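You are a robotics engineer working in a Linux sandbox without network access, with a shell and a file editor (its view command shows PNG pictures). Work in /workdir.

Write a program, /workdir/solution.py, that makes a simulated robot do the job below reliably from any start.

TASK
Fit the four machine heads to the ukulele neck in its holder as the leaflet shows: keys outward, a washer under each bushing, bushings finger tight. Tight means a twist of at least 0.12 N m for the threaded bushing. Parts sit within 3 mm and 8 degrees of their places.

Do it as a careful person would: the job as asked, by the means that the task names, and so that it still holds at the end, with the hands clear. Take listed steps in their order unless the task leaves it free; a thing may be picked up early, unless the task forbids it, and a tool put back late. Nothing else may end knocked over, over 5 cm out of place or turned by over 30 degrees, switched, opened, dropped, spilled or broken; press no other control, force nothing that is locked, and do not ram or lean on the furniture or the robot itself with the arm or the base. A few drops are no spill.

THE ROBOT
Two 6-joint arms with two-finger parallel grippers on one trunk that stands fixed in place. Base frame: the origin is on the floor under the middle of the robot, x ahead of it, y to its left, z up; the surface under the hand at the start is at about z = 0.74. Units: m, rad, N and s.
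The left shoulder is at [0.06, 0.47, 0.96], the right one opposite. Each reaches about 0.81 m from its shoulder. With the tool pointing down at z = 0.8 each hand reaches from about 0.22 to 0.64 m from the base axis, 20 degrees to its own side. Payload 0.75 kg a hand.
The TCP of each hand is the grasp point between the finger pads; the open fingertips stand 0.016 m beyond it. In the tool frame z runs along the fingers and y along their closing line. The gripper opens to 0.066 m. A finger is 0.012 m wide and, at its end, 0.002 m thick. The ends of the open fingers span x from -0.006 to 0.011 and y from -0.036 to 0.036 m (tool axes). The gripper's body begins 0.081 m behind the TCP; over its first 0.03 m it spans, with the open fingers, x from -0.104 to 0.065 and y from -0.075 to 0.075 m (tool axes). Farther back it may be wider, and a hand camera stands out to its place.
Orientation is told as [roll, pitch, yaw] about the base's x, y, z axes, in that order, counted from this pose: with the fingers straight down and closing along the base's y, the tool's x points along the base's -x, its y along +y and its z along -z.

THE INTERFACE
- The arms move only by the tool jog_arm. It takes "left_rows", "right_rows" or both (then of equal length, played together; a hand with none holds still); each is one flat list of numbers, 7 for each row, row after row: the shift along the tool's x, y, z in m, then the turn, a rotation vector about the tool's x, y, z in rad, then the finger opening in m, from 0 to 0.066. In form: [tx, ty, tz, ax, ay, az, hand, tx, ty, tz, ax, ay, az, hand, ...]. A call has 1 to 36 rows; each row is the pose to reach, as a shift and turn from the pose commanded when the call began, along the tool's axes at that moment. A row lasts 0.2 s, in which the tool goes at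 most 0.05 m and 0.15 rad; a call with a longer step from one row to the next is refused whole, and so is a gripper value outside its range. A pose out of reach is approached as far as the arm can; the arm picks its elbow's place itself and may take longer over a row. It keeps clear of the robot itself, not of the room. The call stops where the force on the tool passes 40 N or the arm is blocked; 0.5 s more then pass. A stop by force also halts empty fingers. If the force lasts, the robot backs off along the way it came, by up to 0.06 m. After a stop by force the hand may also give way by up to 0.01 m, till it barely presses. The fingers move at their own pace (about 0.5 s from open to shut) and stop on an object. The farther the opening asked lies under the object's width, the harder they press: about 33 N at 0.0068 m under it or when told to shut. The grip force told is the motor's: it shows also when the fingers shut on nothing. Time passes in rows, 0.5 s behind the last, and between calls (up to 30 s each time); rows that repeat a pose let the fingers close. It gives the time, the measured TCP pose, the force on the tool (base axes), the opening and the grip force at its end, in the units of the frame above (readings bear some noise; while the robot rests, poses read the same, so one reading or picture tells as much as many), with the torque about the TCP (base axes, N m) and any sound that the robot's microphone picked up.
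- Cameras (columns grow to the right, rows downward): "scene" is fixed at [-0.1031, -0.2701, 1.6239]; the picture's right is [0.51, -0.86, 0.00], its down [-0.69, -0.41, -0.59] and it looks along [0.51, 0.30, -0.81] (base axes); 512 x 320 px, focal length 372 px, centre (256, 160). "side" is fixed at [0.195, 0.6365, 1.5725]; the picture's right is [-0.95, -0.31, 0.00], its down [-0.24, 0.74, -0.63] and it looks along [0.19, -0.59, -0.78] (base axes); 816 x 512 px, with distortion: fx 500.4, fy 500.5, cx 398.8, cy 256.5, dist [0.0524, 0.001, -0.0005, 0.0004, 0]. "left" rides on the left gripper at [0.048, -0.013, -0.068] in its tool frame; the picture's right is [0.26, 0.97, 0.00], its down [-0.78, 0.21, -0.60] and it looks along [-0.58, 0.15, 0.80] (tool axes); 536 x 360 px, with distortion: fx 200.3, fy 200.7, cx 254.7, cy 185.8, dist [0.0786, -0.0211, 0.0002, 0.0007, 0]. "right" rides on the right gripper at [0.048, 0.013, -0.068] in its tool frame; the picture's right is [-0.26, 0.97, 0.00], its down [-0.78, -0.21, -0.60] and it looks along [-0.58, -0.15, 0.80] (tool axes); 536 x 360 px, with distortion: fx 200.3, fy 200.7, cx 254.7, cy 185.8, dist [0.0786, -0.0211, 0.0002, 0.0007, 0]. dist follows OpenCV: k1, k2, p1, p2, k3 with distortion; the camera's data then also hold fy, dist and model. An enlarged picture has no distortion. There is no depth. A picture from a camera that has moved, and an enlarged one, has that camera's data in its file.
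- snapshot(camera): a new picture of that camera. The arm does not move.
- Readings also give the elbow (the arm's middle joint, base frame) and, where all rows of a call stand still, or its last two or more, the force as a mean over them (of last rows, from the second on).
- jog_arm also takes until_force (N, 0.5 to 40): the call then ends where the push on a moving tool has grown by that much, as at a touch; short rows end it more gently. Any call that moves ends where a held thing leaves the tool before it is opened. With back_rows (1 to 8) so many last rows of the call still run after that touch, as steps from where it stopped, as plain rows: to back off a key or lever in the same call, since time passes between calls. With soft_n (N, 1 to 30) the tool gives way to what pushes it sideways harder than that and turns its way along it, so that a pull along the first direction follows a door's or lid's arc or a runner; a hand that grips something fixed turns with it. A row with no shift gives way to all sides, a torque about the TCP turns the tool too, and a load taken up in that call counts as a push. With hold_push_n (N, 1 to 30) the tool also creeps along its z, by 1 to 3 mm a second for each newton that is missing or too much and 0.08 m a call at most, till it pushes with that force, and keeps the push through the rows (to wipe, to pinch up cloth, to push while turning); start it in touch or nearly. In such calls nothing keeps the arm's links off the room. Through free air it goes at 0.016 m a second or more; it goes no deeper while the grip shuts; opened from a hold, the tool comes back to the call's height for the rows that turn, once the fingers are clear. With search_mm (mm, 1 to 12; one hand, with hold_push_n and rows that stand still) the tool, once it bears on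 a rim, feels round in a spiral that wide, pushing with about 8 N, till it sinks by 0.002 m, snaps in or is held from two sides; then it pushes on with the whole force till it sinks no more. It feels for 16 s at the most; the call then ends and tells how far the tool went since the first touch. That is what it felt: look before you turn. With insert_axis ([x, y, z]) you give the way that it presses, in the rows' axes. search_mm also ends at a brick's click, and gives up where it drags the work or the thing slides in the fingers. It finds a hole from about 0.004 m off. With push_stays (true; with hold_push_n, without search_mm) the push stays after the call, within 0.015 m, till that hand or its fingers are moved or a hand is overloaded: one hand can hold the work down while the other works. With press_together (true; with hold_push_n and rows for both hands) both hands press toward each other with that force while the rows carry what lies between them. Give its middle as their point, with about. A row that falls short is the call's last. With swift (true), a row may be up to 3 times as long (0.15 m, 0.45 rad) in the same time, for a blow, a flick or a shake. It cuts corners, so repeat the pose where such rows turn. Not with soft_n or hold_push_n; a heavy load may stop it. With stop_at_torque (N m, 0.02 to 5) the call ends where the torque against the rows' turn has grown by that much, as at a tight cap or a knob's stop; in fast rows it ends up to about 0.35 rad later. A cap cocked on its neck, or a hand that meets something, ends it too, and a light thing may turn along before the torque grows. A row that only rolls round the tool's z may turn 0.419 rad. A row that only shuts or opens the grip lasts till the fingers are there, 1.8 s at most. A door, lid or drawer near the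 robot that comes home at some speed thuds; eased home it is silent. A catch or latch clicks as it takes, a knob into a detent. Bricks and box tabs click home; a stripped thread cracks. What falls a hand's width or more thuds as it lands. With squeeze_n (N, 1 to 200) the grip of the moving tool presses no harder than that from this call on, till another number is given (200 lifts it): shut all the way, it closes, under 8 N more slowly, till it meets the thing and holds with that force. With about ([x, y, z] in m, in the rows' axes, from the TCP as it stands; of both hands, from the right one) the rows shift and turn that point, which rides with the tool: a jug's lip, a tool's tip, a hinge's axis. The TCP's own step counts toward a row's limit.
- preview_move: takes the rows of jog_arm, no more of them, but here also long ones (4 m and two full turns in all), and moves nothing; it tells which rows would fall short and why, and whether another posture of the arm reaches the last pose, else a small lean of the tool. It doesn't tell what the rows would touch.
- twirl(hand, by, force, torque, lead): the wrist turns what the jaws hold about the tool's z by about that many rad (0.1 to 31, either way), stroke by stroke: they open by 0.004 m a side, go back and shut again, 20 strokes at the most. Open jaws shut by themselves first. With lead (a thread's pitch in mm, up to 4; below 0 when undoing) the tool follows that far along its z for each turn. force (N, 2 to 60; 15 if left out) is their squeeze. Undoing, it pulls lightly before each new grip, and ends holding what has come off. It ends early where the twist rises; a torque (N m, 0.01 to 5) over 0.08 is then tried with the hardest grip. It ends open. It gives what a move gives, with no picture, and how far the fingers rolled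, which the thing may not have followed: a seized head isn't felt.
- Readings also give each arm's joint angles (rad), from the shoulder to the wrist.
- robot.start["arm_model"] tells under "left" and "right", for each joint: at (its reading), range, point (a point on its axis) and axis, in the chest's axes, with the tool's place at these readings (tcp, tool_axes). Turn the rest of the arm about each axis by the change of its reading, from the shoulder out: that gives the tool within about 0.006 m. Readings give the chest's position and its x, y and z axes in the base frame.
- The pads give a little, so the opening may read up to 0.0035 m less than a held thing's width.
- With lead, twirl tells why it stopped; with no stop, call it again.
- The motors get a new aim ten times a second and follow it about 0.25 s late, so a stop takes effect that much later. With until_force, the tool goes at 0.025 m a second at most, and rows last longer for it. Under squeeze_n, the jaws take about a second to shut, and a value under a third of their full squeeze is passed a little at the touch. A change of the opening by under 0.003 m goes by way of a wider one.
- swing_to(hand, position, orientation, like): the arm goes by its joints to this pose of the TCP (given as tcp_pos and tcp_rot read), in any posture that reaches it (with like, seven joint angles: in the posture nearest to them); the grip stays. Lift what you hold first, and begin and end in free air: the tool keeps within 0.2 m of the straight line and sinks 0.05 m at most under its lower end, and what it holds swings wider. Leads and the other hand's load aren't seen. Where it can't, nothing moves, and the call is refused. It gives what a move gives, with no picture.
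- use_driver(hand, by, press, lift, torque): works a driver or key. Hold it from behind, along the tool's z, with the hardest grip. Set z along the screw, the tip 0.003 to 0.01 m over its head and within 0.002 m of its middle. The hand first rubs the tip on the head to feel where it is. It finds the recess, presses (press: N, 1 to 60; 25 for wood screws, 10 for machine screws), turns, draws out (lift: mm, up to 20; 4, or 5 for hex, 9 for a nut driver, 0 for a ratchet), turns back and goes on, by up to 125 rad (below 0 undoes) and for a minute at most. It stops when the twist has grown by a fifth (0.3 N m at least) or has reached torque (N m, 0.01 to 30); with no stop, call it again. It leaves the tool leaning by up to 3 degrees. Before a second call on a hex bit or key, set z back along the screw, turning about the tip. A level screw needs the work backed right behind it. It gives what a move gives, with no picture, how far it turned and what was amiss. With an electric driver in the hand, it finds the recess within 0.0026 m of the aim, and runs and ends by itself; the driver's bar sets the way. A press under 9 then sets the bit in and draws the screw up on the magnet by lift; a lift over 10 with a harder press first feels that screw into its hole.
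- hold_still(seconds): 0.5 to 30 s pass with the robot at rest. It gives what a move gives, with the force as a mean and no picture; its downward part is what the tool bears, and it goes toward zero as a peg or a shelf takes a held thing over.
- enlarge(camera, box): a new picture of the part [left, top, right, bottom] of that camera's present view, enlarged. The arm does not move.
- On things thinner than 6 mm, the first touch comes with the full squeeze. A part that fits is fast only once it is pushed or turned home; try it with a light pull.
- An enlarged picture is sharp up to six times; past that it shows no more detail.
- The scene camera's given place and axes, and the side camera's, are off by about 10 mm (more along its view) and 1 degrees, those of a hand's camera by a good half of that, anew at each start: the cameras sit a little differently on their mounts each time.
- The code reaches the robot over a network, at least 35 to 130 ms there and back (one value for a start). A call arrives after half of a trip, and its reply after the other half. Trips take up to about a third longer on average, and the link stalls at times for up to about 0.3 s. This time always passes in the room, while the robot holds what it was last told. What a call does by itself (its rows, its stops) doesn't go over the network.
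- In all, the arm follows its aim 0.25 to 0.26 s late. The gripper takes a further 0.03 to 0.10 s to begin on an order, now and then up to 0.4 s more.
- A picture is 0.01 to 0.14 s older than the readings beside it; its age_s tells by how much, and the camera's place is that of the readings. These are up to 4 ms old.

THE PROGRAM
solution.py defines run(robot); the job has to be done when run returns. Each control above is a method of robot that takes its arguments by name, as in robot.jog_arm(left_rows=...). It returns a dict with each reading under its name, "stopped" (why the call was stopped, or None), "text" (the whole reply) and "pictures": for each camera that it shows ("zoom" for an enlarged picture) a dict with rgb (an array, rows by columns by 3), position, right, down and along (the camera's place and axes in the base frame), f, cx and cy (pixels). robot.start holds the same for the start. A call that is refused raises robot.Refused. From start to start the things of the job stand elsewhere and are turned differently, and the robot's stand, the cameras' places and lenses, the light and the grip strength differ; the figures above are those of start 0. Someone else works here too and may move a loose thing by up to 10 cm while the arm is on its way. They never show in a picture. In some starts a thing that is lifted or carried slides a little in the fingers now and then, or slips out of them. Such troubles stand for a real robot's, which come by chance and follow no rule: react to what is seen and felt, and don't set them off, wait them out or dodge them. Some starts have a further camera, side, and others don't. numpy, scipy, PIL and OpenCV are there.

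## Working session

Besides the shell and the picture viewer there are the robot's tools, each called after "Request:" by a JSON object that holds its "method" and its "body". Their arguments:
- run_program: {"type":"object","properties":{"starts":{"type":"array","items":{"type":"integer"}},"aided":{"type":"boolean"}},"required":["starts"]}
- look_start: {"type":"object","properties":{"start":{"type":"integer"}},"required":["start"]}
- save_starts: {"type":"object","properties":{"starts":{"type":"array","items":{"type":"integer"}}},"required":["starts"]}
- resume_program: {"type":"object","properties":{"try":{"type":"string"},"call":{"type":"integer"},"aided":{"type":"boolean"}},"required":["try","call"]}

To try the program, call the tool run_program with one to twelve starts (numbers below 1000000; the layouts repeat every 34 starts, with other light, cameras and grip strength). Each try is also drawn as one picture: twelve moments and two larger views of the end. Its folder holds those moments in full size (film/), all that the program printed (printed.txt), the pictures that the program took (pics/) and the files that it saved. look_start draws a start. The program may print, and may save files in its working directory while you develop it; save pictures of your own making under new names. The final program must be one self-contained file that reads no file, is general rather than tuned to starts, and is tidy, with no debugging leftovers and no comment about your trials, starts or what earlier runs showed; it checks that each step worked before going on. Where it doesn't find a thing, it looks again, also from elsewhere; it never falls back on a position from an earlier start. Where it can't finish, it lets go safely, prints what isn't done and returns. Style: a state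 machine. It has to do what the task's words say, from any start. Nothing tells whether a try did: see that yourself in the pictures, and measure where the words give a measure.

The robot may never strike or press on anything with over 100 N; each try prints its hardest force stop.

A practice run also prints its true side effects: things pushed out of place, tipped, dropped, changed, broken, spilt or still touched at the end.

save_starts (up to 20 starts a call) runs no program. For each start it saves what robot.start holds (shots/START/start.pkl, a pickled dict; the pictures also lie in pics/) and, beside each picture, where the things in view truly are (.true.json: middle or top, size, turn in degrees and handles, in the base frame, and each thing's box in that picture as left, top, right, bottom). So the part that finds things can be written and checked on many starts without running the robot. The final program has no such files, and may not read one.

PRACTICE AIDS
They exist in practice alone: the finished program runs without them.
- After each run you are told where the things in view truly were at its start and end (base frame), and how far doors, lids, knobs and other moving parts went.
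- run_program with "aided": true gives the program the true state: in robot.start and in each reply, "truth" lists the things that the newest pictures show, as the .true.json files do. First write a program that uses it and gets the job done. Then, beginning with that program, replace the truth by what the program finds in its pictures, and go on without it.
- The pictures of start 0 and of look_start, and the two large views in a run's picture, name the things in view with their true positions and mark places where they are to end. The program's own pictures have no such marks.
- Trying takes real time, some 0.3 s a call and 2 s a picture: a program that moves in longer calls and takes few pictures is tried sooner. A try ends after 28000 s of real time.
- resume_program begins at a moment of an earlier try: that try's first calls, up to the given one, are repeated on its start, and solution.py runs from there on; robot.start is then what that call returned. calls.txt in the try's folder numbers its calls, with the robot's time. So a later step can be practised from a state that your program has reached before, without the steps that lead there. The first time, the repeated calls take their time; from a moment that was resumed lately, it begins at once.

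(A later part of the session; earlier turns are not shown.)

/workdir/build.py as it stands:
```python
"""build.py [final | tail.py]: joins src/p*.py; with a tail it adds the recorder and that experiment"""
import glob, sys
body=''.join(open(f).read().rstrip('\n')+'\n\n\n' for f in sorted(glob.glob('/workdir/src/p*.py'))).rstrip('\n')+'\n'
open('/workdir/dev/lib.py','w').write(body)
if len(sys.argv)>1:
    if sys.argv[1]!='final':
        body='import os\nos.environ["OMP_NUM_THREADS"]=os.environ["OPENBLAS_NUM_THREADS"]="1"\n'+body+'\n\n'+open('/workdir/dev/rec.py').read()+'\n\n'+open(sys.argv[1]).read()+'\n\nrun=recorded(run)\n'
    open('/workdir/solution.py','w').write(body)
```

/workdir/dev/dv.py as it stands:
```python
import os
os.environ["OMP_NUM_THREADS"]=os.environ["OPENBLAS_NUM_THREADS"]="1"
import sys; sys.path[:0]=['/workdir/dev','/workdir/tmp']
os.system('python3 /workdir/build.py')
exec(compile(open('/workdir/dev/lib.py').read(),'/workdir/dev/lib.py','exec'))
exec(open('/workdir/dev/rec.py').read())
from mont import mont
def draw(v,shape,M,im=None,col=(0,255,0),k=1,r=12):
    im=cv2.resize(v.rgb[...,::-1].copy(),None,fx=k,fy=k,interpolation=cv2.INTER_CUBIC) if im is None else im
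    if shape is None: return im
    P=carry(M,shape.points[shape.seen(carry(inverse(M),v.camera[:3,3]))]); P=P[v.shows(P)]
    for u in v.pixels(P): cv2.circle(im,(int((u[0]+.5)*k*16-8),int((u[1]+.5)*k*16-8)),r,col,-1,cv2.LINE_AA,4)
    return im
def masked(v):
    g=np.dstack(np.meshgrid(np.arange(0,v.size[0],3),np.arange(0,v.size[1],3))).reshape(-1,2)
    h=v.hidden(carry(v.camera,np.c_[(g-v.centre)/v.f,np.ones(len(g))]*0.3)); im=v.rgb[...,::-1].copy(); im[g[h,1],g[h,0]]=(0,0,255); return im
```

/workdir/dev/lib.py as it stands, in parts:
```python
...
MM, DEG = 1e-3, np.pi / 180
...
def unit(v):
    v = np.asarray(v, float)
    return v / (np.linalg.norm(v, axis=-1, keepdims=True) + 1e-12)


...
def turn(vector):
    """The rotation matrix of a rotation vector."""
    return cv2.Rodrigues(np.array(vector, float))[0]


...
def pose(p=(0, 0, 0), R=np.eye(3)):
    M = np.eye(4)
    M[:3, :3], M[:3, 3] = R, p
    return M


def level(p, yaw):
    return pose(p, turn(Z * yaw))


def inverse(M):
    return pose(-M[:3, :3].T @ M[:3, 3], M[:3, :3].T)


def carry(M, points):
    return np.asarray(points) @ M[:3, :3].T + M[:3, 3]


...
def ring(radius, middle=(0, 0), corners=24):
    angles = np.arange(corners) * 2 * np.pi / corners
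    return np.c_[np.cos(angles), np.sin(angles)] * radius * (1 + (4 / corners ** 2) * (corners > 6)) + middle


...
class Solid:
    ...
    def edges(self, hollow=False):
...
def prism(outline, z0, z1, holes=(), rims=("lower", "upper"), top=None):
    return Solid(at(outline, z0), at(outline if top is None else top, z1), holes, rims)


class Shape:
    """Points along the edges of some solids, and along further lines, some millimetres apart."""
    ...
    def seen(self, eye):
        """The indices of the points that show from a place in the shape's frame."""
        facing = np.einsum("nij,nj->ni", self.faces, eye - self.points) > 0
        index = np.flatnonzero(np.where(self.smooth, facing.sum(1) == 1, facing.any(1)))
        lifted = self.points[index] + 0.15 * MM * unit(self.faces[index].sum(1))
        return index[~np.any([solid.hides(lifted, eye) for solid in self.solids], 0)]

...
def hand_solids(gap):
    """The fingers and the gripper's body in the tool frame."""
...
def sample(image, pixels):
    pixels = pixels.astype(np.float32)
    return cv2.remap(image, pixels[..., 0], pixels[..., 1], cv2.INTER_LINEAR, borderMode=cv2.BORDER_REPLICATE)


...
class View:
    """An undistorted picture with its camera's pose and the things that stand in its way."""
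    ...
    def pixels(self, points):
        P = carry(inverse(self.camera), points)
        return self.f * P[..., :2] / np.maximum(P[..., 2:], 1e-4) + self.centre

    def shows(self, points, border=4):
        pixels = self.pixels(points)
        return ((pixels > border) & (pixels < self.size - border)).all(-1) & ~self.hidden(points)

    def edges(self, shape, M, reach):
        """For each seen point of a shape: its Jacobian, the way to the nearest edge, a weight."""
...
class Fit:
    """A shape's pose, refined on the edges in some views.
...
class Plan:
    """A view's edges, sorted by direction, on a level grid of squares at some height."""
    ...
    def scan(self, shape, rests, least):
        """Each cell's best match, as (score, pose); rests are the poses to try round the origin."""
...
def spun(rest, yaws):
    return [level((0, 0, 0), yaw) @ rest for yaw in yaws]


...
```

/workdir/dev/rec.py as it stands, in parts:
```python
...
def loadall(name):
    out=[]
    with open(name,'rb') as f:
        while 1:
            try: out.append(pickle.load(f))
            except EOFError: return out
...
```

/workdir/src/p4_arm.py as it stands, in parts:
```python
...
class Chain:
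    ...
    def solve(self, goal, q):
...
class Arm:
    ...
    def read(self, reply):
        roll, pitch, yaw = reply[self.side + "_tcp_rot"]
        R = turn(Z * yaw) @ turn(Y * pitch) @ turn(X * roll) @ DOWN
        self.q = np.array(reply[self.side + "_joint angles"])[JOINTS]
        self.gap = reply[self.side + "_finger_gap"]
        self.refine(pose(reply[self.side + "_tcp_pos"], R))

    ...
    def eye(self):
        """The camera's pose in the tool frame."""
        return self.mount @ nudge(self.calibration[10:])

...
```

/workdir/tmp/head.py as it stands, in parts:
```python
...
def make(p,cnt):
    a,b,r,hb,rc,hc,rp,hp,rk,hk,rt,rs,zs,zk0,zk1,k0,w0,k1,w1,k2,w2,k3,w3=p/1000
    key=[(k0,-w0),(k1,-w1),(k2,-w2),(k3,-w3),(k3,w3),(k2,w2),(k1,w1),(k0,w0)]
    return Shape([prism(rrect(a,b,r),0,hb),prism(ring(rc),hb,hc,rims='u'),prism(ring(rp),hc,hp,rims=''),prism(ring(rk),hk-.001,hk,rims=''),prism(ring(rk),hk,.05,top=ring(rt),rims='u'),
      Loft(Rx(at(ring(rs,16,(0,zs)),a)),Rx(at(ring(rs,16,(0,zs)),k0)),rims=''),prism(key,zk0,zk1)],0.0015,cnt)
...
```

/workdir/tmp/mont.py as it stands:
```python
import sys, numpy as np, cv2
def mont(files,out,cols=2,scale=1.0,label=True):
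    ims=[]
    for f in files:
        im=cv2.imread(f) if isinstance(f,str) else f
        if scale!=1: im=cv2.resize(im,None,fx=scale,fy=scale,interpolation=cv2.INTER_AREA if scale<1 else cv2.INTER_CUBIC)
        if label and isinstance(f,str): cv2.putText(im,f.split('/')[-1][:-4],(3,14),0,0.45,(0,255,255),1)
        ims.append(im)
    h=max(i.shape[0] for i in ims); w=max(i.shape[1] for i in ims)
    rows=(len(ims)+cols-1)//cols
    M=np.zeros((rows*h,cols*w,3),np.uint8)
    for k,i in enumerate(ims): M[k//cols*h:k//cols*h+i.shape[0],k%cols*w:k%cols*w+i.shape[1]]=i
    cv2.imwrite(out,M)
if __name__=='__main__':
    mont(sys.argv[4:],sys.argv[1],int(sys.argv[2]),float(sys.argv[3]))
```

Request:
{"method": "run_program", "body": {"starts": [3,15], "aided": true}}

```text
start 3: the program ran to its end; ended at 450 s after 195 calls; force stops 0; side effects: none; picture: runs/009_start3/film.png
truly, at the start (base frame, m): machine head middle [0.395, -0.065, 0.765], turned 102.0 degrees; machine head middle [0.56, -0.092, 0.765], turned 151.0 degrees; machine head middle [0.457, -0.135, 0.765], turned 111.0 degrees; machine head middle [0.419, -0.217, 0.765], turned 43.0 degrees; bass ukulele neck middle [0.267, 0.272, 0.754], turned -83.0 degrees; washer middle [0.265, -0.083, 0.759], turned -90.0 degrees; washer middle [0.265, -0.128, 0.759], turned -90.0 degrees; washer middle [0.265, -0.173, 0.759], turned -90.0 degrees; washer middle [0.265, -0.218, 0.759], turned -90.0 degrees; threaded bushing middle [0.391, -0.124, 0.749], turned -108.0 degrees; threaded bushing middle [0.503, -0.059, 0.747], turned -141.0 degrees; threaded bushing middle [0.21, -0.13, 0.747], turned -22.0 degrees; threaded bushing middle [0.498, -0.228, 0.747], turned 106.0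 degrees; washer board middle [0.29, -0.15, 0.749], turned -90.0 degrees; leaflet middle [0.733, 0.086, 0.873], turned -98.0 degrees
truly, at the end (base frame, m): machine head middle [0.395, -0.065, 0.765], turned 102.0 degrees; machine head middle [0.56, -0.092, 0.765], turned 151.0 degrees; machine head middle [0.457, -0.135, 0.765], turned 111.0 degrees; machine head middle [0.419, -0.217, 0.765], turned 43.0 degrees; bass ukulele neck middle [0.267, 0.272, 0.754], turned -83.0 degrees; washer middle [0.265, -0.083, 0.759], turned -90.0 degrees; washer middle [0.265, -0.128, 0.759], turned -90.0 degrees; washer middle [0.265, -0.173, 0.759], turned -90.0 degrees; washer middle [0.265, -0.218, 0.759], turned -90.0 degrees; threaded bushing middle [0.391, -0.124, 0.749], turned -108.0 degrees; threaded bushing middle [0.503, -0.059, 0.747], turned -141.0 degrees; threaded bushing middle [0.21, -0.13, 0.747], turned -22.0 degrees; threaded bushing middle [0.498, -0.228, 0.747], turned 106.0 degrees; washer board middle [0.29, -0.15, 0.749], turned -90.0 degrees; leaflet middle [0.733, 0.086, 0.873], turned -98.0 degrees

start 15: the program ran to its end; ended at 463 s after 199 calls; force stops 0; side effects: none; picture: runs/009_start15/film.png
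truly, at the start (base frame, m): machine head middle [0.496, -0.059, 0.765], turned 126.0 degrees; machine head middle [0.617, -0.064, 0.765], turned -58.0 degrees; machine head middle [0.462, -0.164, 0.765], turned -64.0 degrees; machine head middle [0.595, -0.147, 0.765], turned 112.0 degrees; bass ukulele neck middle [0.347, 0.258, 0.754], turned -87.0 degrees; washer middle [0.315, -0.083, 0.759], turned -90.0 degrees; washer middle [0.315, -0.128, 0.759], turned -90.0 degrees; washer middle [0.315, -0.173, 0.759], turned -90.0 degrees; washer middle [0.315, -0.218, 0.759], turned -90.0 degrees; threaded bushing middle [0.545, -0.231, 0.747], turned -118.0 degrees; threaded bushing middle [0.423, -0.058, 0.747], turned -137.0 degrees; threaded bushing middle [0.471, -0.253, 0.747], turned -77.0 degrees; threaded bushing middle [0.425, -0.213, 0.747], turned 115.0 degrees; washer board middle [0.34, -0.15, 0.749], turned -90.0 degrees
truly, at the end (base frame, m): machine head middle [0.496, -0.059, 0.765], turned 126.0 degrees; machine head middle [0.617, -0.064, 0.765], turned -58.0 degrees; machine head middle [0.462, -0.164, 0.765], turned -64.0 degrees; machine head middle [0.595, -0.147, 0.765], turned 112.0 degrees; bass ukulele neck middle [0.347, 0.258, 0.754], turned -87.0 degrees; washer middle [0.315, -0.083, 0.759], turned -90.0 degrees; washer middle [0.315, -0.128, 0.759], turned -90.0 degrees; washer middle [0.315, -0.173, 0.759], turned -90.0 degrees; washer middle [0.315, -0.218, 0.759], turned -90.0 degrees; threaded bushing middle [0.545, -0.231, 0.747], turned -118.0 degrees; threaded bushing middle [0.423, -0.058, 0.747], turned -137.0 degrees; threaded bushing middle [0.471, -0.253, 0.747], turned -77.0 degrees; threaded bushing middle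 [0.425, -0.213, 0.747], turned 115.0 degrees; washer board middle [0.34, -0.15, 0.749], turned -90.0 degrees
```

```bash
cd /workdir; cut -c1-330 runs/009_start3/log.txt | tail -16;  cut -c1-200 runs/009_start15/log.txt | tail -18
cat >> dev/dv.py <<'E'
def loadviews(run):
    out={}
    for d in loadall(run+'/views.pkl'):
        v=View({**d['pic'],'rgb':cv2.imdecode(d['pic']['rgb'],1)},d['camera'],[(hand_solids(d['gap']),d['tool'])]); v.d=d; out.setdefault(d['tag'],[]).append(v)
    return out
def bgr(v): return v.rgb[...,::-1].copy()
E
cat > tmp/t3.py <<'E'
exec(open('/workdir/dev/dv.py').read())
V=loadviews('runs/009_start3'); W=loadviews('runs/009_start15'); print({k:len(v) for k,v in V.items()},{k:len(v) for k,v in W.items()})
g=lambda v:((bgr(v)/255)**0.6*255).astype(np.uint8)
mont([g(v) for v in V['hand']+V['platform']+V['leaflet'][2:3]+V['cradle'][:3]+V['heel'][:3]],'tmp/m.png',3,1)
E
python3 tmp/t3.py
```

```text
[13] left 4 score 0.82 q 0.78 len 1.96 [-0.9   0.28 -1.22] [ 0.01 -0.05  0.18] miss 0.0027
[15] left 5 score 0.79 q 0.78 len 1.70 [ 0.66 -1.32 -0.13] [ 0.02 -0.02 -0.14] miss 0.0046
[17] left 6 score 0.53 q 0.81 len 1.49 [-0.06 -0.12 -0.77] [0.15 0.28 0.02] miss 0.0043
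[20] right 0 score 0.62 q 0.32 len 2.07 [-3.86  1.92  6.82] [ 0.43 -1.   -3.37] miss 0.0019
[22] right 1 score 0.43 q 0.25 len 1.64 [ -2.17 -31.25  -0.61] [ 1.92  0.39 -1.01] miss 0.0043
[24] right 2 score 0.72 q 0.78 len 2.10 [ -9.13 -18.81   7.75] [-3.03  2.98  0.58] miss 0.0219
[26] right 3 score 0.71 q 0.77 len 1.76 [-0.72 -3.45 -2.1 ] [-0.34  0.16  0.49] miss 0.0049
[28] right 4 score 0.82 q 0.74 len 2.13 [-2.62  0.53  2.83] [ 0.13  0.05 -0.01] miss 0.0038
[30] right 5 score 0.81 q 0.78 len 2.07 [ 2.36 -3.48 -0.67] [-0.51  0.23  0.09] miss 0.004
[32] right 6 score 0.88 q 0.78 len 2.04 [-0.44  0.42 -0.91] [ 0.11  0.2  -0.2 ] miss 0.0024
[33] chi [3.3, 2.9, 3.5, 2.8, 5.5, 6.9, 5.5, 3.7, 3.2, 3.3, 4.3, 5.1]
[33] [457.36  61.5  738.25] -90.59019988900823
[33] [-0.32  0.43 -0.56  3.56 -0.88 -0.87  0.54  0.49 -0.26  0.32] [-6.6  -3.57  5.2 ] [0.09 0.5  0.49]
[33] [-0.1   1.   -0.57 -2.97  0.97  0.03  0.76 -1.41  0.23  1.41] [ 9.66 -5.73  6.46] [-0.76 -0.38 -0.39]
[51] [{'name': 'threaded bushing', 'centre': [0.391, -0.124, 0.749], 'size': [0.017, 0.02, 0.014], 'yaw': -108.0, 'tilt': 90, 'foot_top_z': [0.736, 0.761]}, {'name': 'threaded bushing', 'centre': [0.503, -0.059, 0.747], 'size': [0.017, 0.02, 0.014], 'yaw': -141.0, 'tilt': 0, 'foot_top_z': [0.74, 0.753]}, {'name': 'threaded bushi
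[195] end; real 413 cpu 8
[9] left 2 score 0.86 q 0.84 len 2.10 [ 0.23 -5.8   0.84] [ 0.31 -0.37  0.03] miss 0.0039
[11] left 3 score 0.72 q 0.85 len 2.12 [ 0.42 -0.57  0.82] [-0.11 -0.35 -0.08] miss 0.004
[13] left 4 score 0.68 q 0.82 len 1.95 [0.73 1.53 1.1 ] [ 0.2  -0.05 -0.11] miss 0.0042
[15] left 5 score 0.67 q 0.79 len 2.06 [ 1.19 -0.41  0.82] [-0.17 -0.26 -0.17] miss 0.0032
[17] left 6 score 0.91 q 0.72 len 2.01 [-0.45 -0.82 -0.45] [-0.8   0.53 -0.13] miss 0.0021
[20] right 0 score 0.71 q 0.80 len 2.04 [-17.65 -13.37   6.71] [1.63 0.49 0.05] miss 0.0169
[22] right 1 score 0.70 q 0.81 len 1.99 [3.62 3.07 3.1 ] [ 0.44 -0.1   0.21] miss 0.0055
[24] right 2 score 0.89 q 0.73 len 2.17 [-0.7   1.42  0.54] [ 0.08  0.11 -0.01] miss 0.0026
[26] right 3 score 0.83 q 0.72 len 1.50 [ 0.25  0.45 -1.26] [ 0.06 -0.11  0.05] miss 0.0027
[28] right 4 score 0.94 q 0.73 len 2.16 [-0.63  0.45 -0.03] [ 0.05 -0.03 -0.1 ] miss 0.0025
[30] right 5 score 0.89 q 0.81 len 1.62 [-0.81  0.8  -0.2 ] [ 0.03 -0.1  -0.22] miss 0.0025
[32] right 6 score 0.91 q 0.77 len 2.09 [-0.47 -0.13 -0.78] [ 0.2  -0.14 -0.01] miss 0.004
[33] chi [6.1, 4.7, 5.3, 6.5, 4.2, 6.2, 6.7, 5.4, 2.3, 2.9, 1.7, 2.4, 2.9, 4.3]
[33] [511.15  62.9  739.82] -91.1420128594264
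[33] [ 1.17  0.48 -0.22 -0.92 -2.98  2.54  0.33  0.61  0.2  -0.1 ] [-6.89 -8.21 -2.48] [-0.14  0.48  0.3 ]
[33] [-1.87  0.75 -0.89  2.01  1.53 -1.54  1.09 -1.7   0.63  1.18] [-7.29 -3.3  -9.85] [ 0.3  -0.11 -0.08]
[51] [{'name': 'threaded bushing', 'centre': [0.545, -0.231, 0.747], 'size': [0.017, 0.02, 0.014], 'yaw': -118.0, 'tilt': 0, 'foot_top_z': [0.74, 0.753]}, {'name': 'threaded bushing', 'centre': [0.423
[199] end; real 424 cpu 8
{'head': 9, 'bush0': 8, 'washer': 7, 'board': 6, 'hstock': 7, 'neckA': 7, 'neckB': 7, 'heel': 7, 'cradle': 7, 'tail': 4, 'leaflet': 6, 'platform': 2, 'hand': 3} {'head': 9, 'bush3': 8, 'washer': 7, 'board': 6, 'hstock': 7, 'neckA': 7, 'neckB': 7, 'heel': 7, 'cradle': 7, 'tail': 4, 'leaflet': 6, 'platform': 2, 'hand': 3}
```

View /workdir/tmp/m.png

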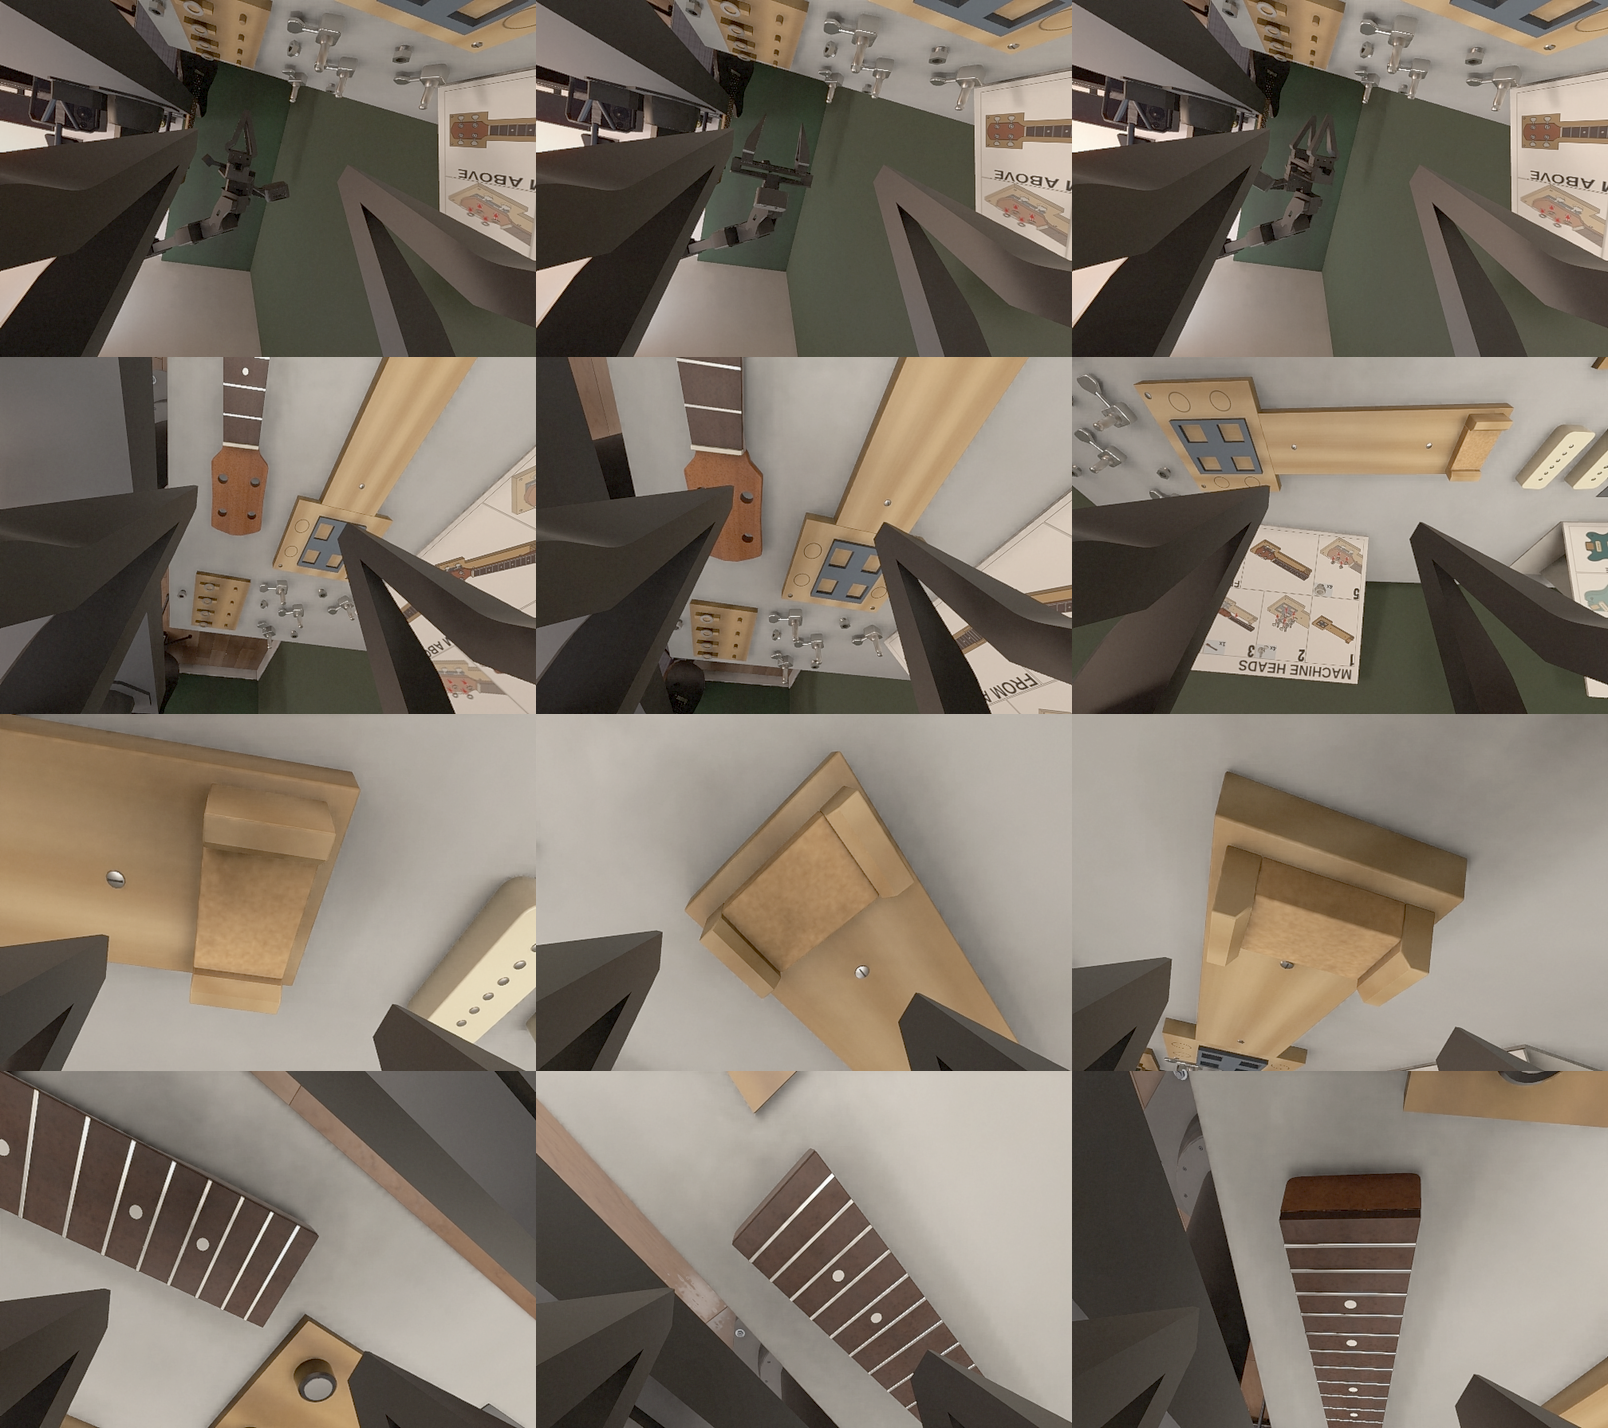

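```bash
cd /workdir; cat > tmp/t3.py <<'E'
exec(open('/workdir/dev/dv.py').read())
V=loadviews('runs/009_start3'); W=loadviews('runs/009_start15')
g=lambda v:((bgr(v)/255)**0.8*255).astype(np.uint8)
mont([g(v) for v in V['bush0'][:4]+W['bush3'][:4]+V['washer'][:2]+W['washer'][2:4]+V['board'][:2]+V['hstock'][:3]+W['hstock'][3:6]],'tmp/m.png',4,0.85)
E
python3 tmp/t3.py
```

```text
(no output)
```

View /workdir/tmp/m.png

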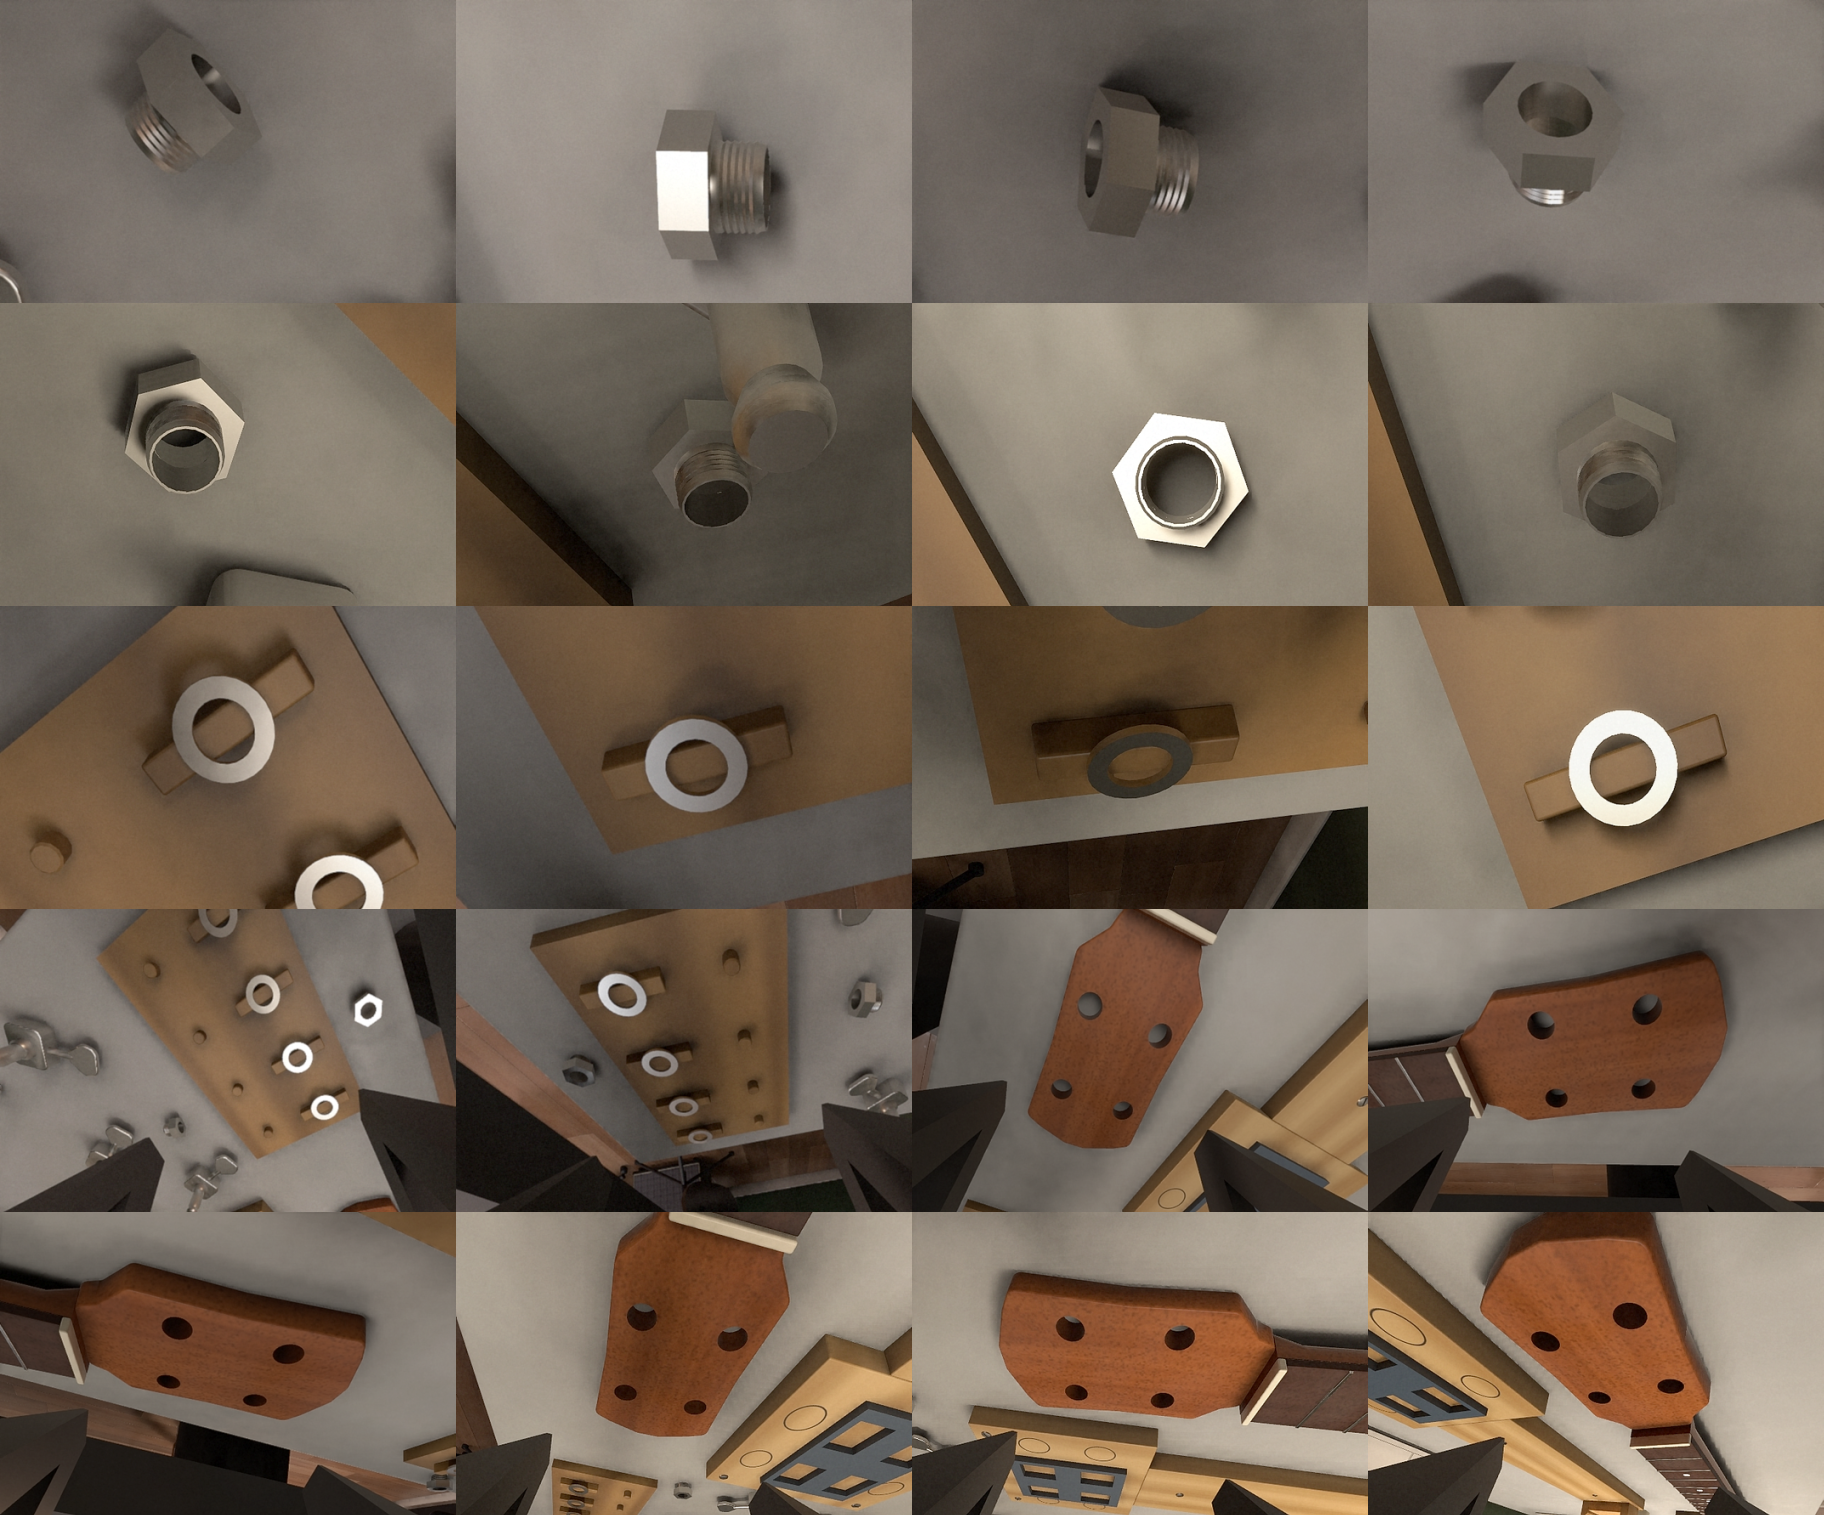

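```bash
cd /workdir; cat >> dev/dv.py <<'E'
def ba(make,p,groups,reaches,fixed=(),slack=(0.7*MM,0.15*DEG),level_sd=0.3*DEG):
    """groups: [(views, pose)]; every view gets its own small correction"""
    names=list(p); x=np.array([p[k] for k in names],float); free=[i for i,k in enumerate(names) if k not in fixed]; n=len(free)
    def E(x):
        so,li,_=make(**dict(zip(names,x))); return np.vstack([s.edges() for s in so]+list(li))
    Ms=[M for _,M in groups]; own=[[np.zeros(6) for v in vs] for vs,_ in groups]
    mv=lambda M,s:pose(M[:3,3]+s[:3],turn(s[3:])@M[:3,:3]); P=np.diag(1/np.repeat(slack,3)**2)
    for reach in np.array(reaches)*MM:
        sh=Shape(*make(**dict(zip(names,x)))); pts=lambda e:e[sh.index,:3]+(e[sh.index,3:6]-e[sh.index,:3])*sh.share[:,None]
        dS=np.array([(pts(E(x+np.eye(len(x))[i]*1e-2))-sh.points)/1e-2 for i in free])
        N=n+6*len(Ms); H=np.diag(np.r_[np.full(n,(MM/reach)**2*0.5),np.tile([1e5]*3+[1/level_sd**2]*2+[100],len(Ms))]); g=np.zeros(N); back=[]; good=tot=0
        for gi,(vs,_) in enumerate(groups):
            for vi,v in enumerate(vs):
                M=mv(Ms[gi],own[gi][vi]); J,off,found,ln=v.edges(sh,M,reach)
                if not len(J): continue
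                idx=sh.seen(carry(inverse(M),v.camera[:3,3])); idx=idx[v.shows(carry(M,sh.points[idx]))]
                K=np.zeros((len(J),N)); K[:,:n]=np.einsum('pnk,nk->np',dS[:,idx],J[:,:3]@M[:3,:3]); K[:,n+6*gi:n+6*gi+6]=J
                w=found*ln/(1+(off/(0.5*reach))**2)**2/(2*MM*(0.3*reach)**2); good+=(found*ln*(abs(off)<reach/2)).sum(); tot+=ln.sum()
                A=np.linalg.inv(J.T*w@J+P); B=J.T*w@K; b=J.T@(w*off)-P@own[gi][vi]
                H+=K.T*w@K-B.T@A@B; g+=K.T@(w*off)-B.T@A@b; back.append((gi,vi,A,B,b))
        d=np.linalg.solve(H,g); x[free]+=d[:n]; Ms=[mv(M,d[n+6*i:n+6*i+6]) for i,M in enumerate(Ms)]
        for gi,vi,A,B,b in back: own[gi][vi]+=A@(b-B@d)
    p=dict(zip(names,np.round(x,2).tolist())); print('good %.2f'%(good/tot),p)
    for M,o in zip(Ms,own): print(' at',M[:3,3]*1000,'z axis',M[:3,2]*57.3,'rms',np.sqrt(np.mean(np.square(o),0))*([1000]*3+[57.3]*3))
    return p,Shape(*make(**p)),[[mv(M,s) for s in o] for M,o in zip(Ms,own)],Ms
def ortho(v,M,x0,x1,y0,y1,z,k):
    g=np.dstack(np.meshgrid(np.arange(x0,x1,1/k),np.arange(y0,y1,1/k))); P=carry(M,np.dstack([g,np.full(g.shape[:2],z)])*MM)
    im=sample(bgr(v),v.pixels(P)); im[~v.shows(P.reshape(-1,3),0).reshape(g.shape[:2])]=0
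    for x in range(-500,500,10):
        if x0<x<x1: im[:8+8*(x%50==0),int((x-x0)*k)]=(0,255,0); x%50 or cv2.putText(im,str(x),(int((x-x0)*k)+2,26),0,.4,(0,255,0))
        if y0<x<y1: im[int((x-y0)*k),:8+8*(x%50==0)]=(0,255,0); x%50 or cv2.putText(im,str(x),(18,int((x-y0)*k)),0,.4,(0,255,0))
    return im
def seek(vs,shape,rests,p,z,spread=[2*MM]*2+[1*MM,.01,.01,.2],r=0.02,grain=0.7):
    c=[]
    for v in vs: c+=Plan(v,np.array(p[:2])-r,np.array(p[:2])+r,z,grain*MM).scan(shape,rests,0.05)[:1]
    print(' scores',np.round([x[0] for x in c],2))
    f=max((Fit(vs,shape,x[1],spread,[2,1.5,1,.7]) for x in c),key=lambda f:f.quality); print(' q',round(f.quality,2)); return f.pose
E
cat > tmp/t4.py <<'E'
exec(open('/workdir/dev/dv.py').read())
V=loadviews('runs/009_start3'); W=loadviews('runs/009_start15'); U=('upper',)
def bush(rc,zh,top,rb,ri):
    return [prism(ring(rc,corners=6),zh,top,[prism(ring(ri),zh,top,rims=U)]),prism(ring(rb),0,zh,[prism(ring(ri),0,zh,rims=('lower',))])],[],1.0
p=dict(rc=9.81,zh=7,top=13.5,rb=5.9,ri=5.2); sh=Shape(*bush(**p))
A=seek(V['bush0'],sh,spun(pose((-.007,0,.7475),turn(Y*np.pi/2)@turn(Z*np.pi/6)),np.arange(0,360,10)*DEG),(0.391,-0.124),0.75)
B=seek(W['bush3'],sh,spun(pose((0,0,.7535),turn(Y*np.pi)),np.arange(0,60,10)*DEG),(0.425,-0.213),0.75)
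p,sh,Ms,_=ba(bush,p,[(V['bush0'],A),(W['bush3'],B)],[1,1,.8,.6,.5,.4,.3,.3,.3,.3],level_sd=0.1)
ims=[draw(v,sh,M) for v,M in list(zip(V['bush0'],Ms[0]))[:2]+list(zip(W['bush3'],Ms[1]))[:2]]
def wash(ro,ri,t): return [prism(ring(ro,corners=32),0,t,[prism(ring(ri,corners=32),0,t)])],[],1.5
p=dict(ro=10.5,ri=6.4,t=1.8); sh=Shape(*wash(**p))
A=seek(V['washer'],sh,[pose((0,0,.757))],(0.265,-0.218),0.759); B=seek(W['washer'],sh,[pose((0,0,.758))],(0.315,-0.218),0.76)
p,sh,Ms,_=ba(wash,p,[(V['washer'],A),(W['washer'],B)],[1,1,.8,.6,.5,.4,.3,.3,.3,.3])
ims+=[draw(v,sh,M) for v,M in list(zip(W['washer'],Ms[1]))[1:3]]
mont(ims,'tmp/m.png',3,0.9)
N=level((0.267,0.272,0.739),-83*DEG)@pose((0.156,0,0)); N2=level((0.347,0.258,0.74),-87*DEG)@pose((0.156,0,0))
best=lambda vs,P:max(vs,key=lambda v:unit(v.camera[:3,3]-P)[2])
o=[ortho(best(W[t],carry(N2,[x/1000,0,0.02])),N2,x0,x1,-50,50,z,3.5) for t,x,x0,x1,z in (('heel',-350,-390,-290,25),('neckB',-235,-290,-180,25),('neckA',-125,-180,-70,25),('hstock',0,-70,75,16))]
Bd=level((0.34,-0.15,0.74),-90*DEG); Hd=loadall('runs/009_start15/cal.pkl')[0][0]
o2=[ortho(best(W['board'],Bd[:3,3]),Bd,-100,100,-65,65,10,3.5),ortho(best(W['board'],Bd[:3,3]),Bd,-100,30,-65,65,18,3.5),ortho(best(W['cradle'],carry(Hd,[-.355,0,0])),Hd,-400,-275,-65,65,18,3.5)]
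mont([cv2.imread('tmp/m.png')[:,:1600],np.hstack(o),np.hstack(o2)][1:],'tmp/m2.png',1,1)
E
python3 tmp/t4.py
```

```text
 scores [0.54 0.49 0.58 0.67 0.69 0.6  0.63 0.61]
 q 0.56
 scores [0.78 0.66 0.96 0.67 0.67 0.81 0.82 0.9 ]
 q 0.6
good 0.69 {'rc': 9.82, 'zh': 6.94, 'top': 13.54, 'rb': 5.6, 'ri': 5.19}
 at [ 397.04 -133.39  746.3 ] z axis [-54.36  18.12   0.23] rms [0.36 0.27 0.25 0.06 0.09 0.04]
 at [ 425.95 -218.42  752.88] z axis [  0.1   -0.09 -57.3 ] rms [0.55 0.28 0.27 0.07 0.03 0.02]
 scores [1.18 1.13 1.17 1.16 1.01 0.96 1.13]
 q 0.58
 scores [1.12 1.06 1.04 1.16 0.99 1.1  0.99]
 q 0.67
good 0.85 {'ro': 10.51, 'ri': 6.47, 't': 1.64}
 at [ 263.41 -222.24  756.06] z axis [ 0.34 -0.62 57.3 ] rms [0.47 0.37 0.16 0.02 0.06 0.  ]
 at [ 315.87 -219.76  756.67] z axis [-0.03  0.08 57.3 ] rms [0.67 0.23 0.19 0.05 0.04 0.  ]
```

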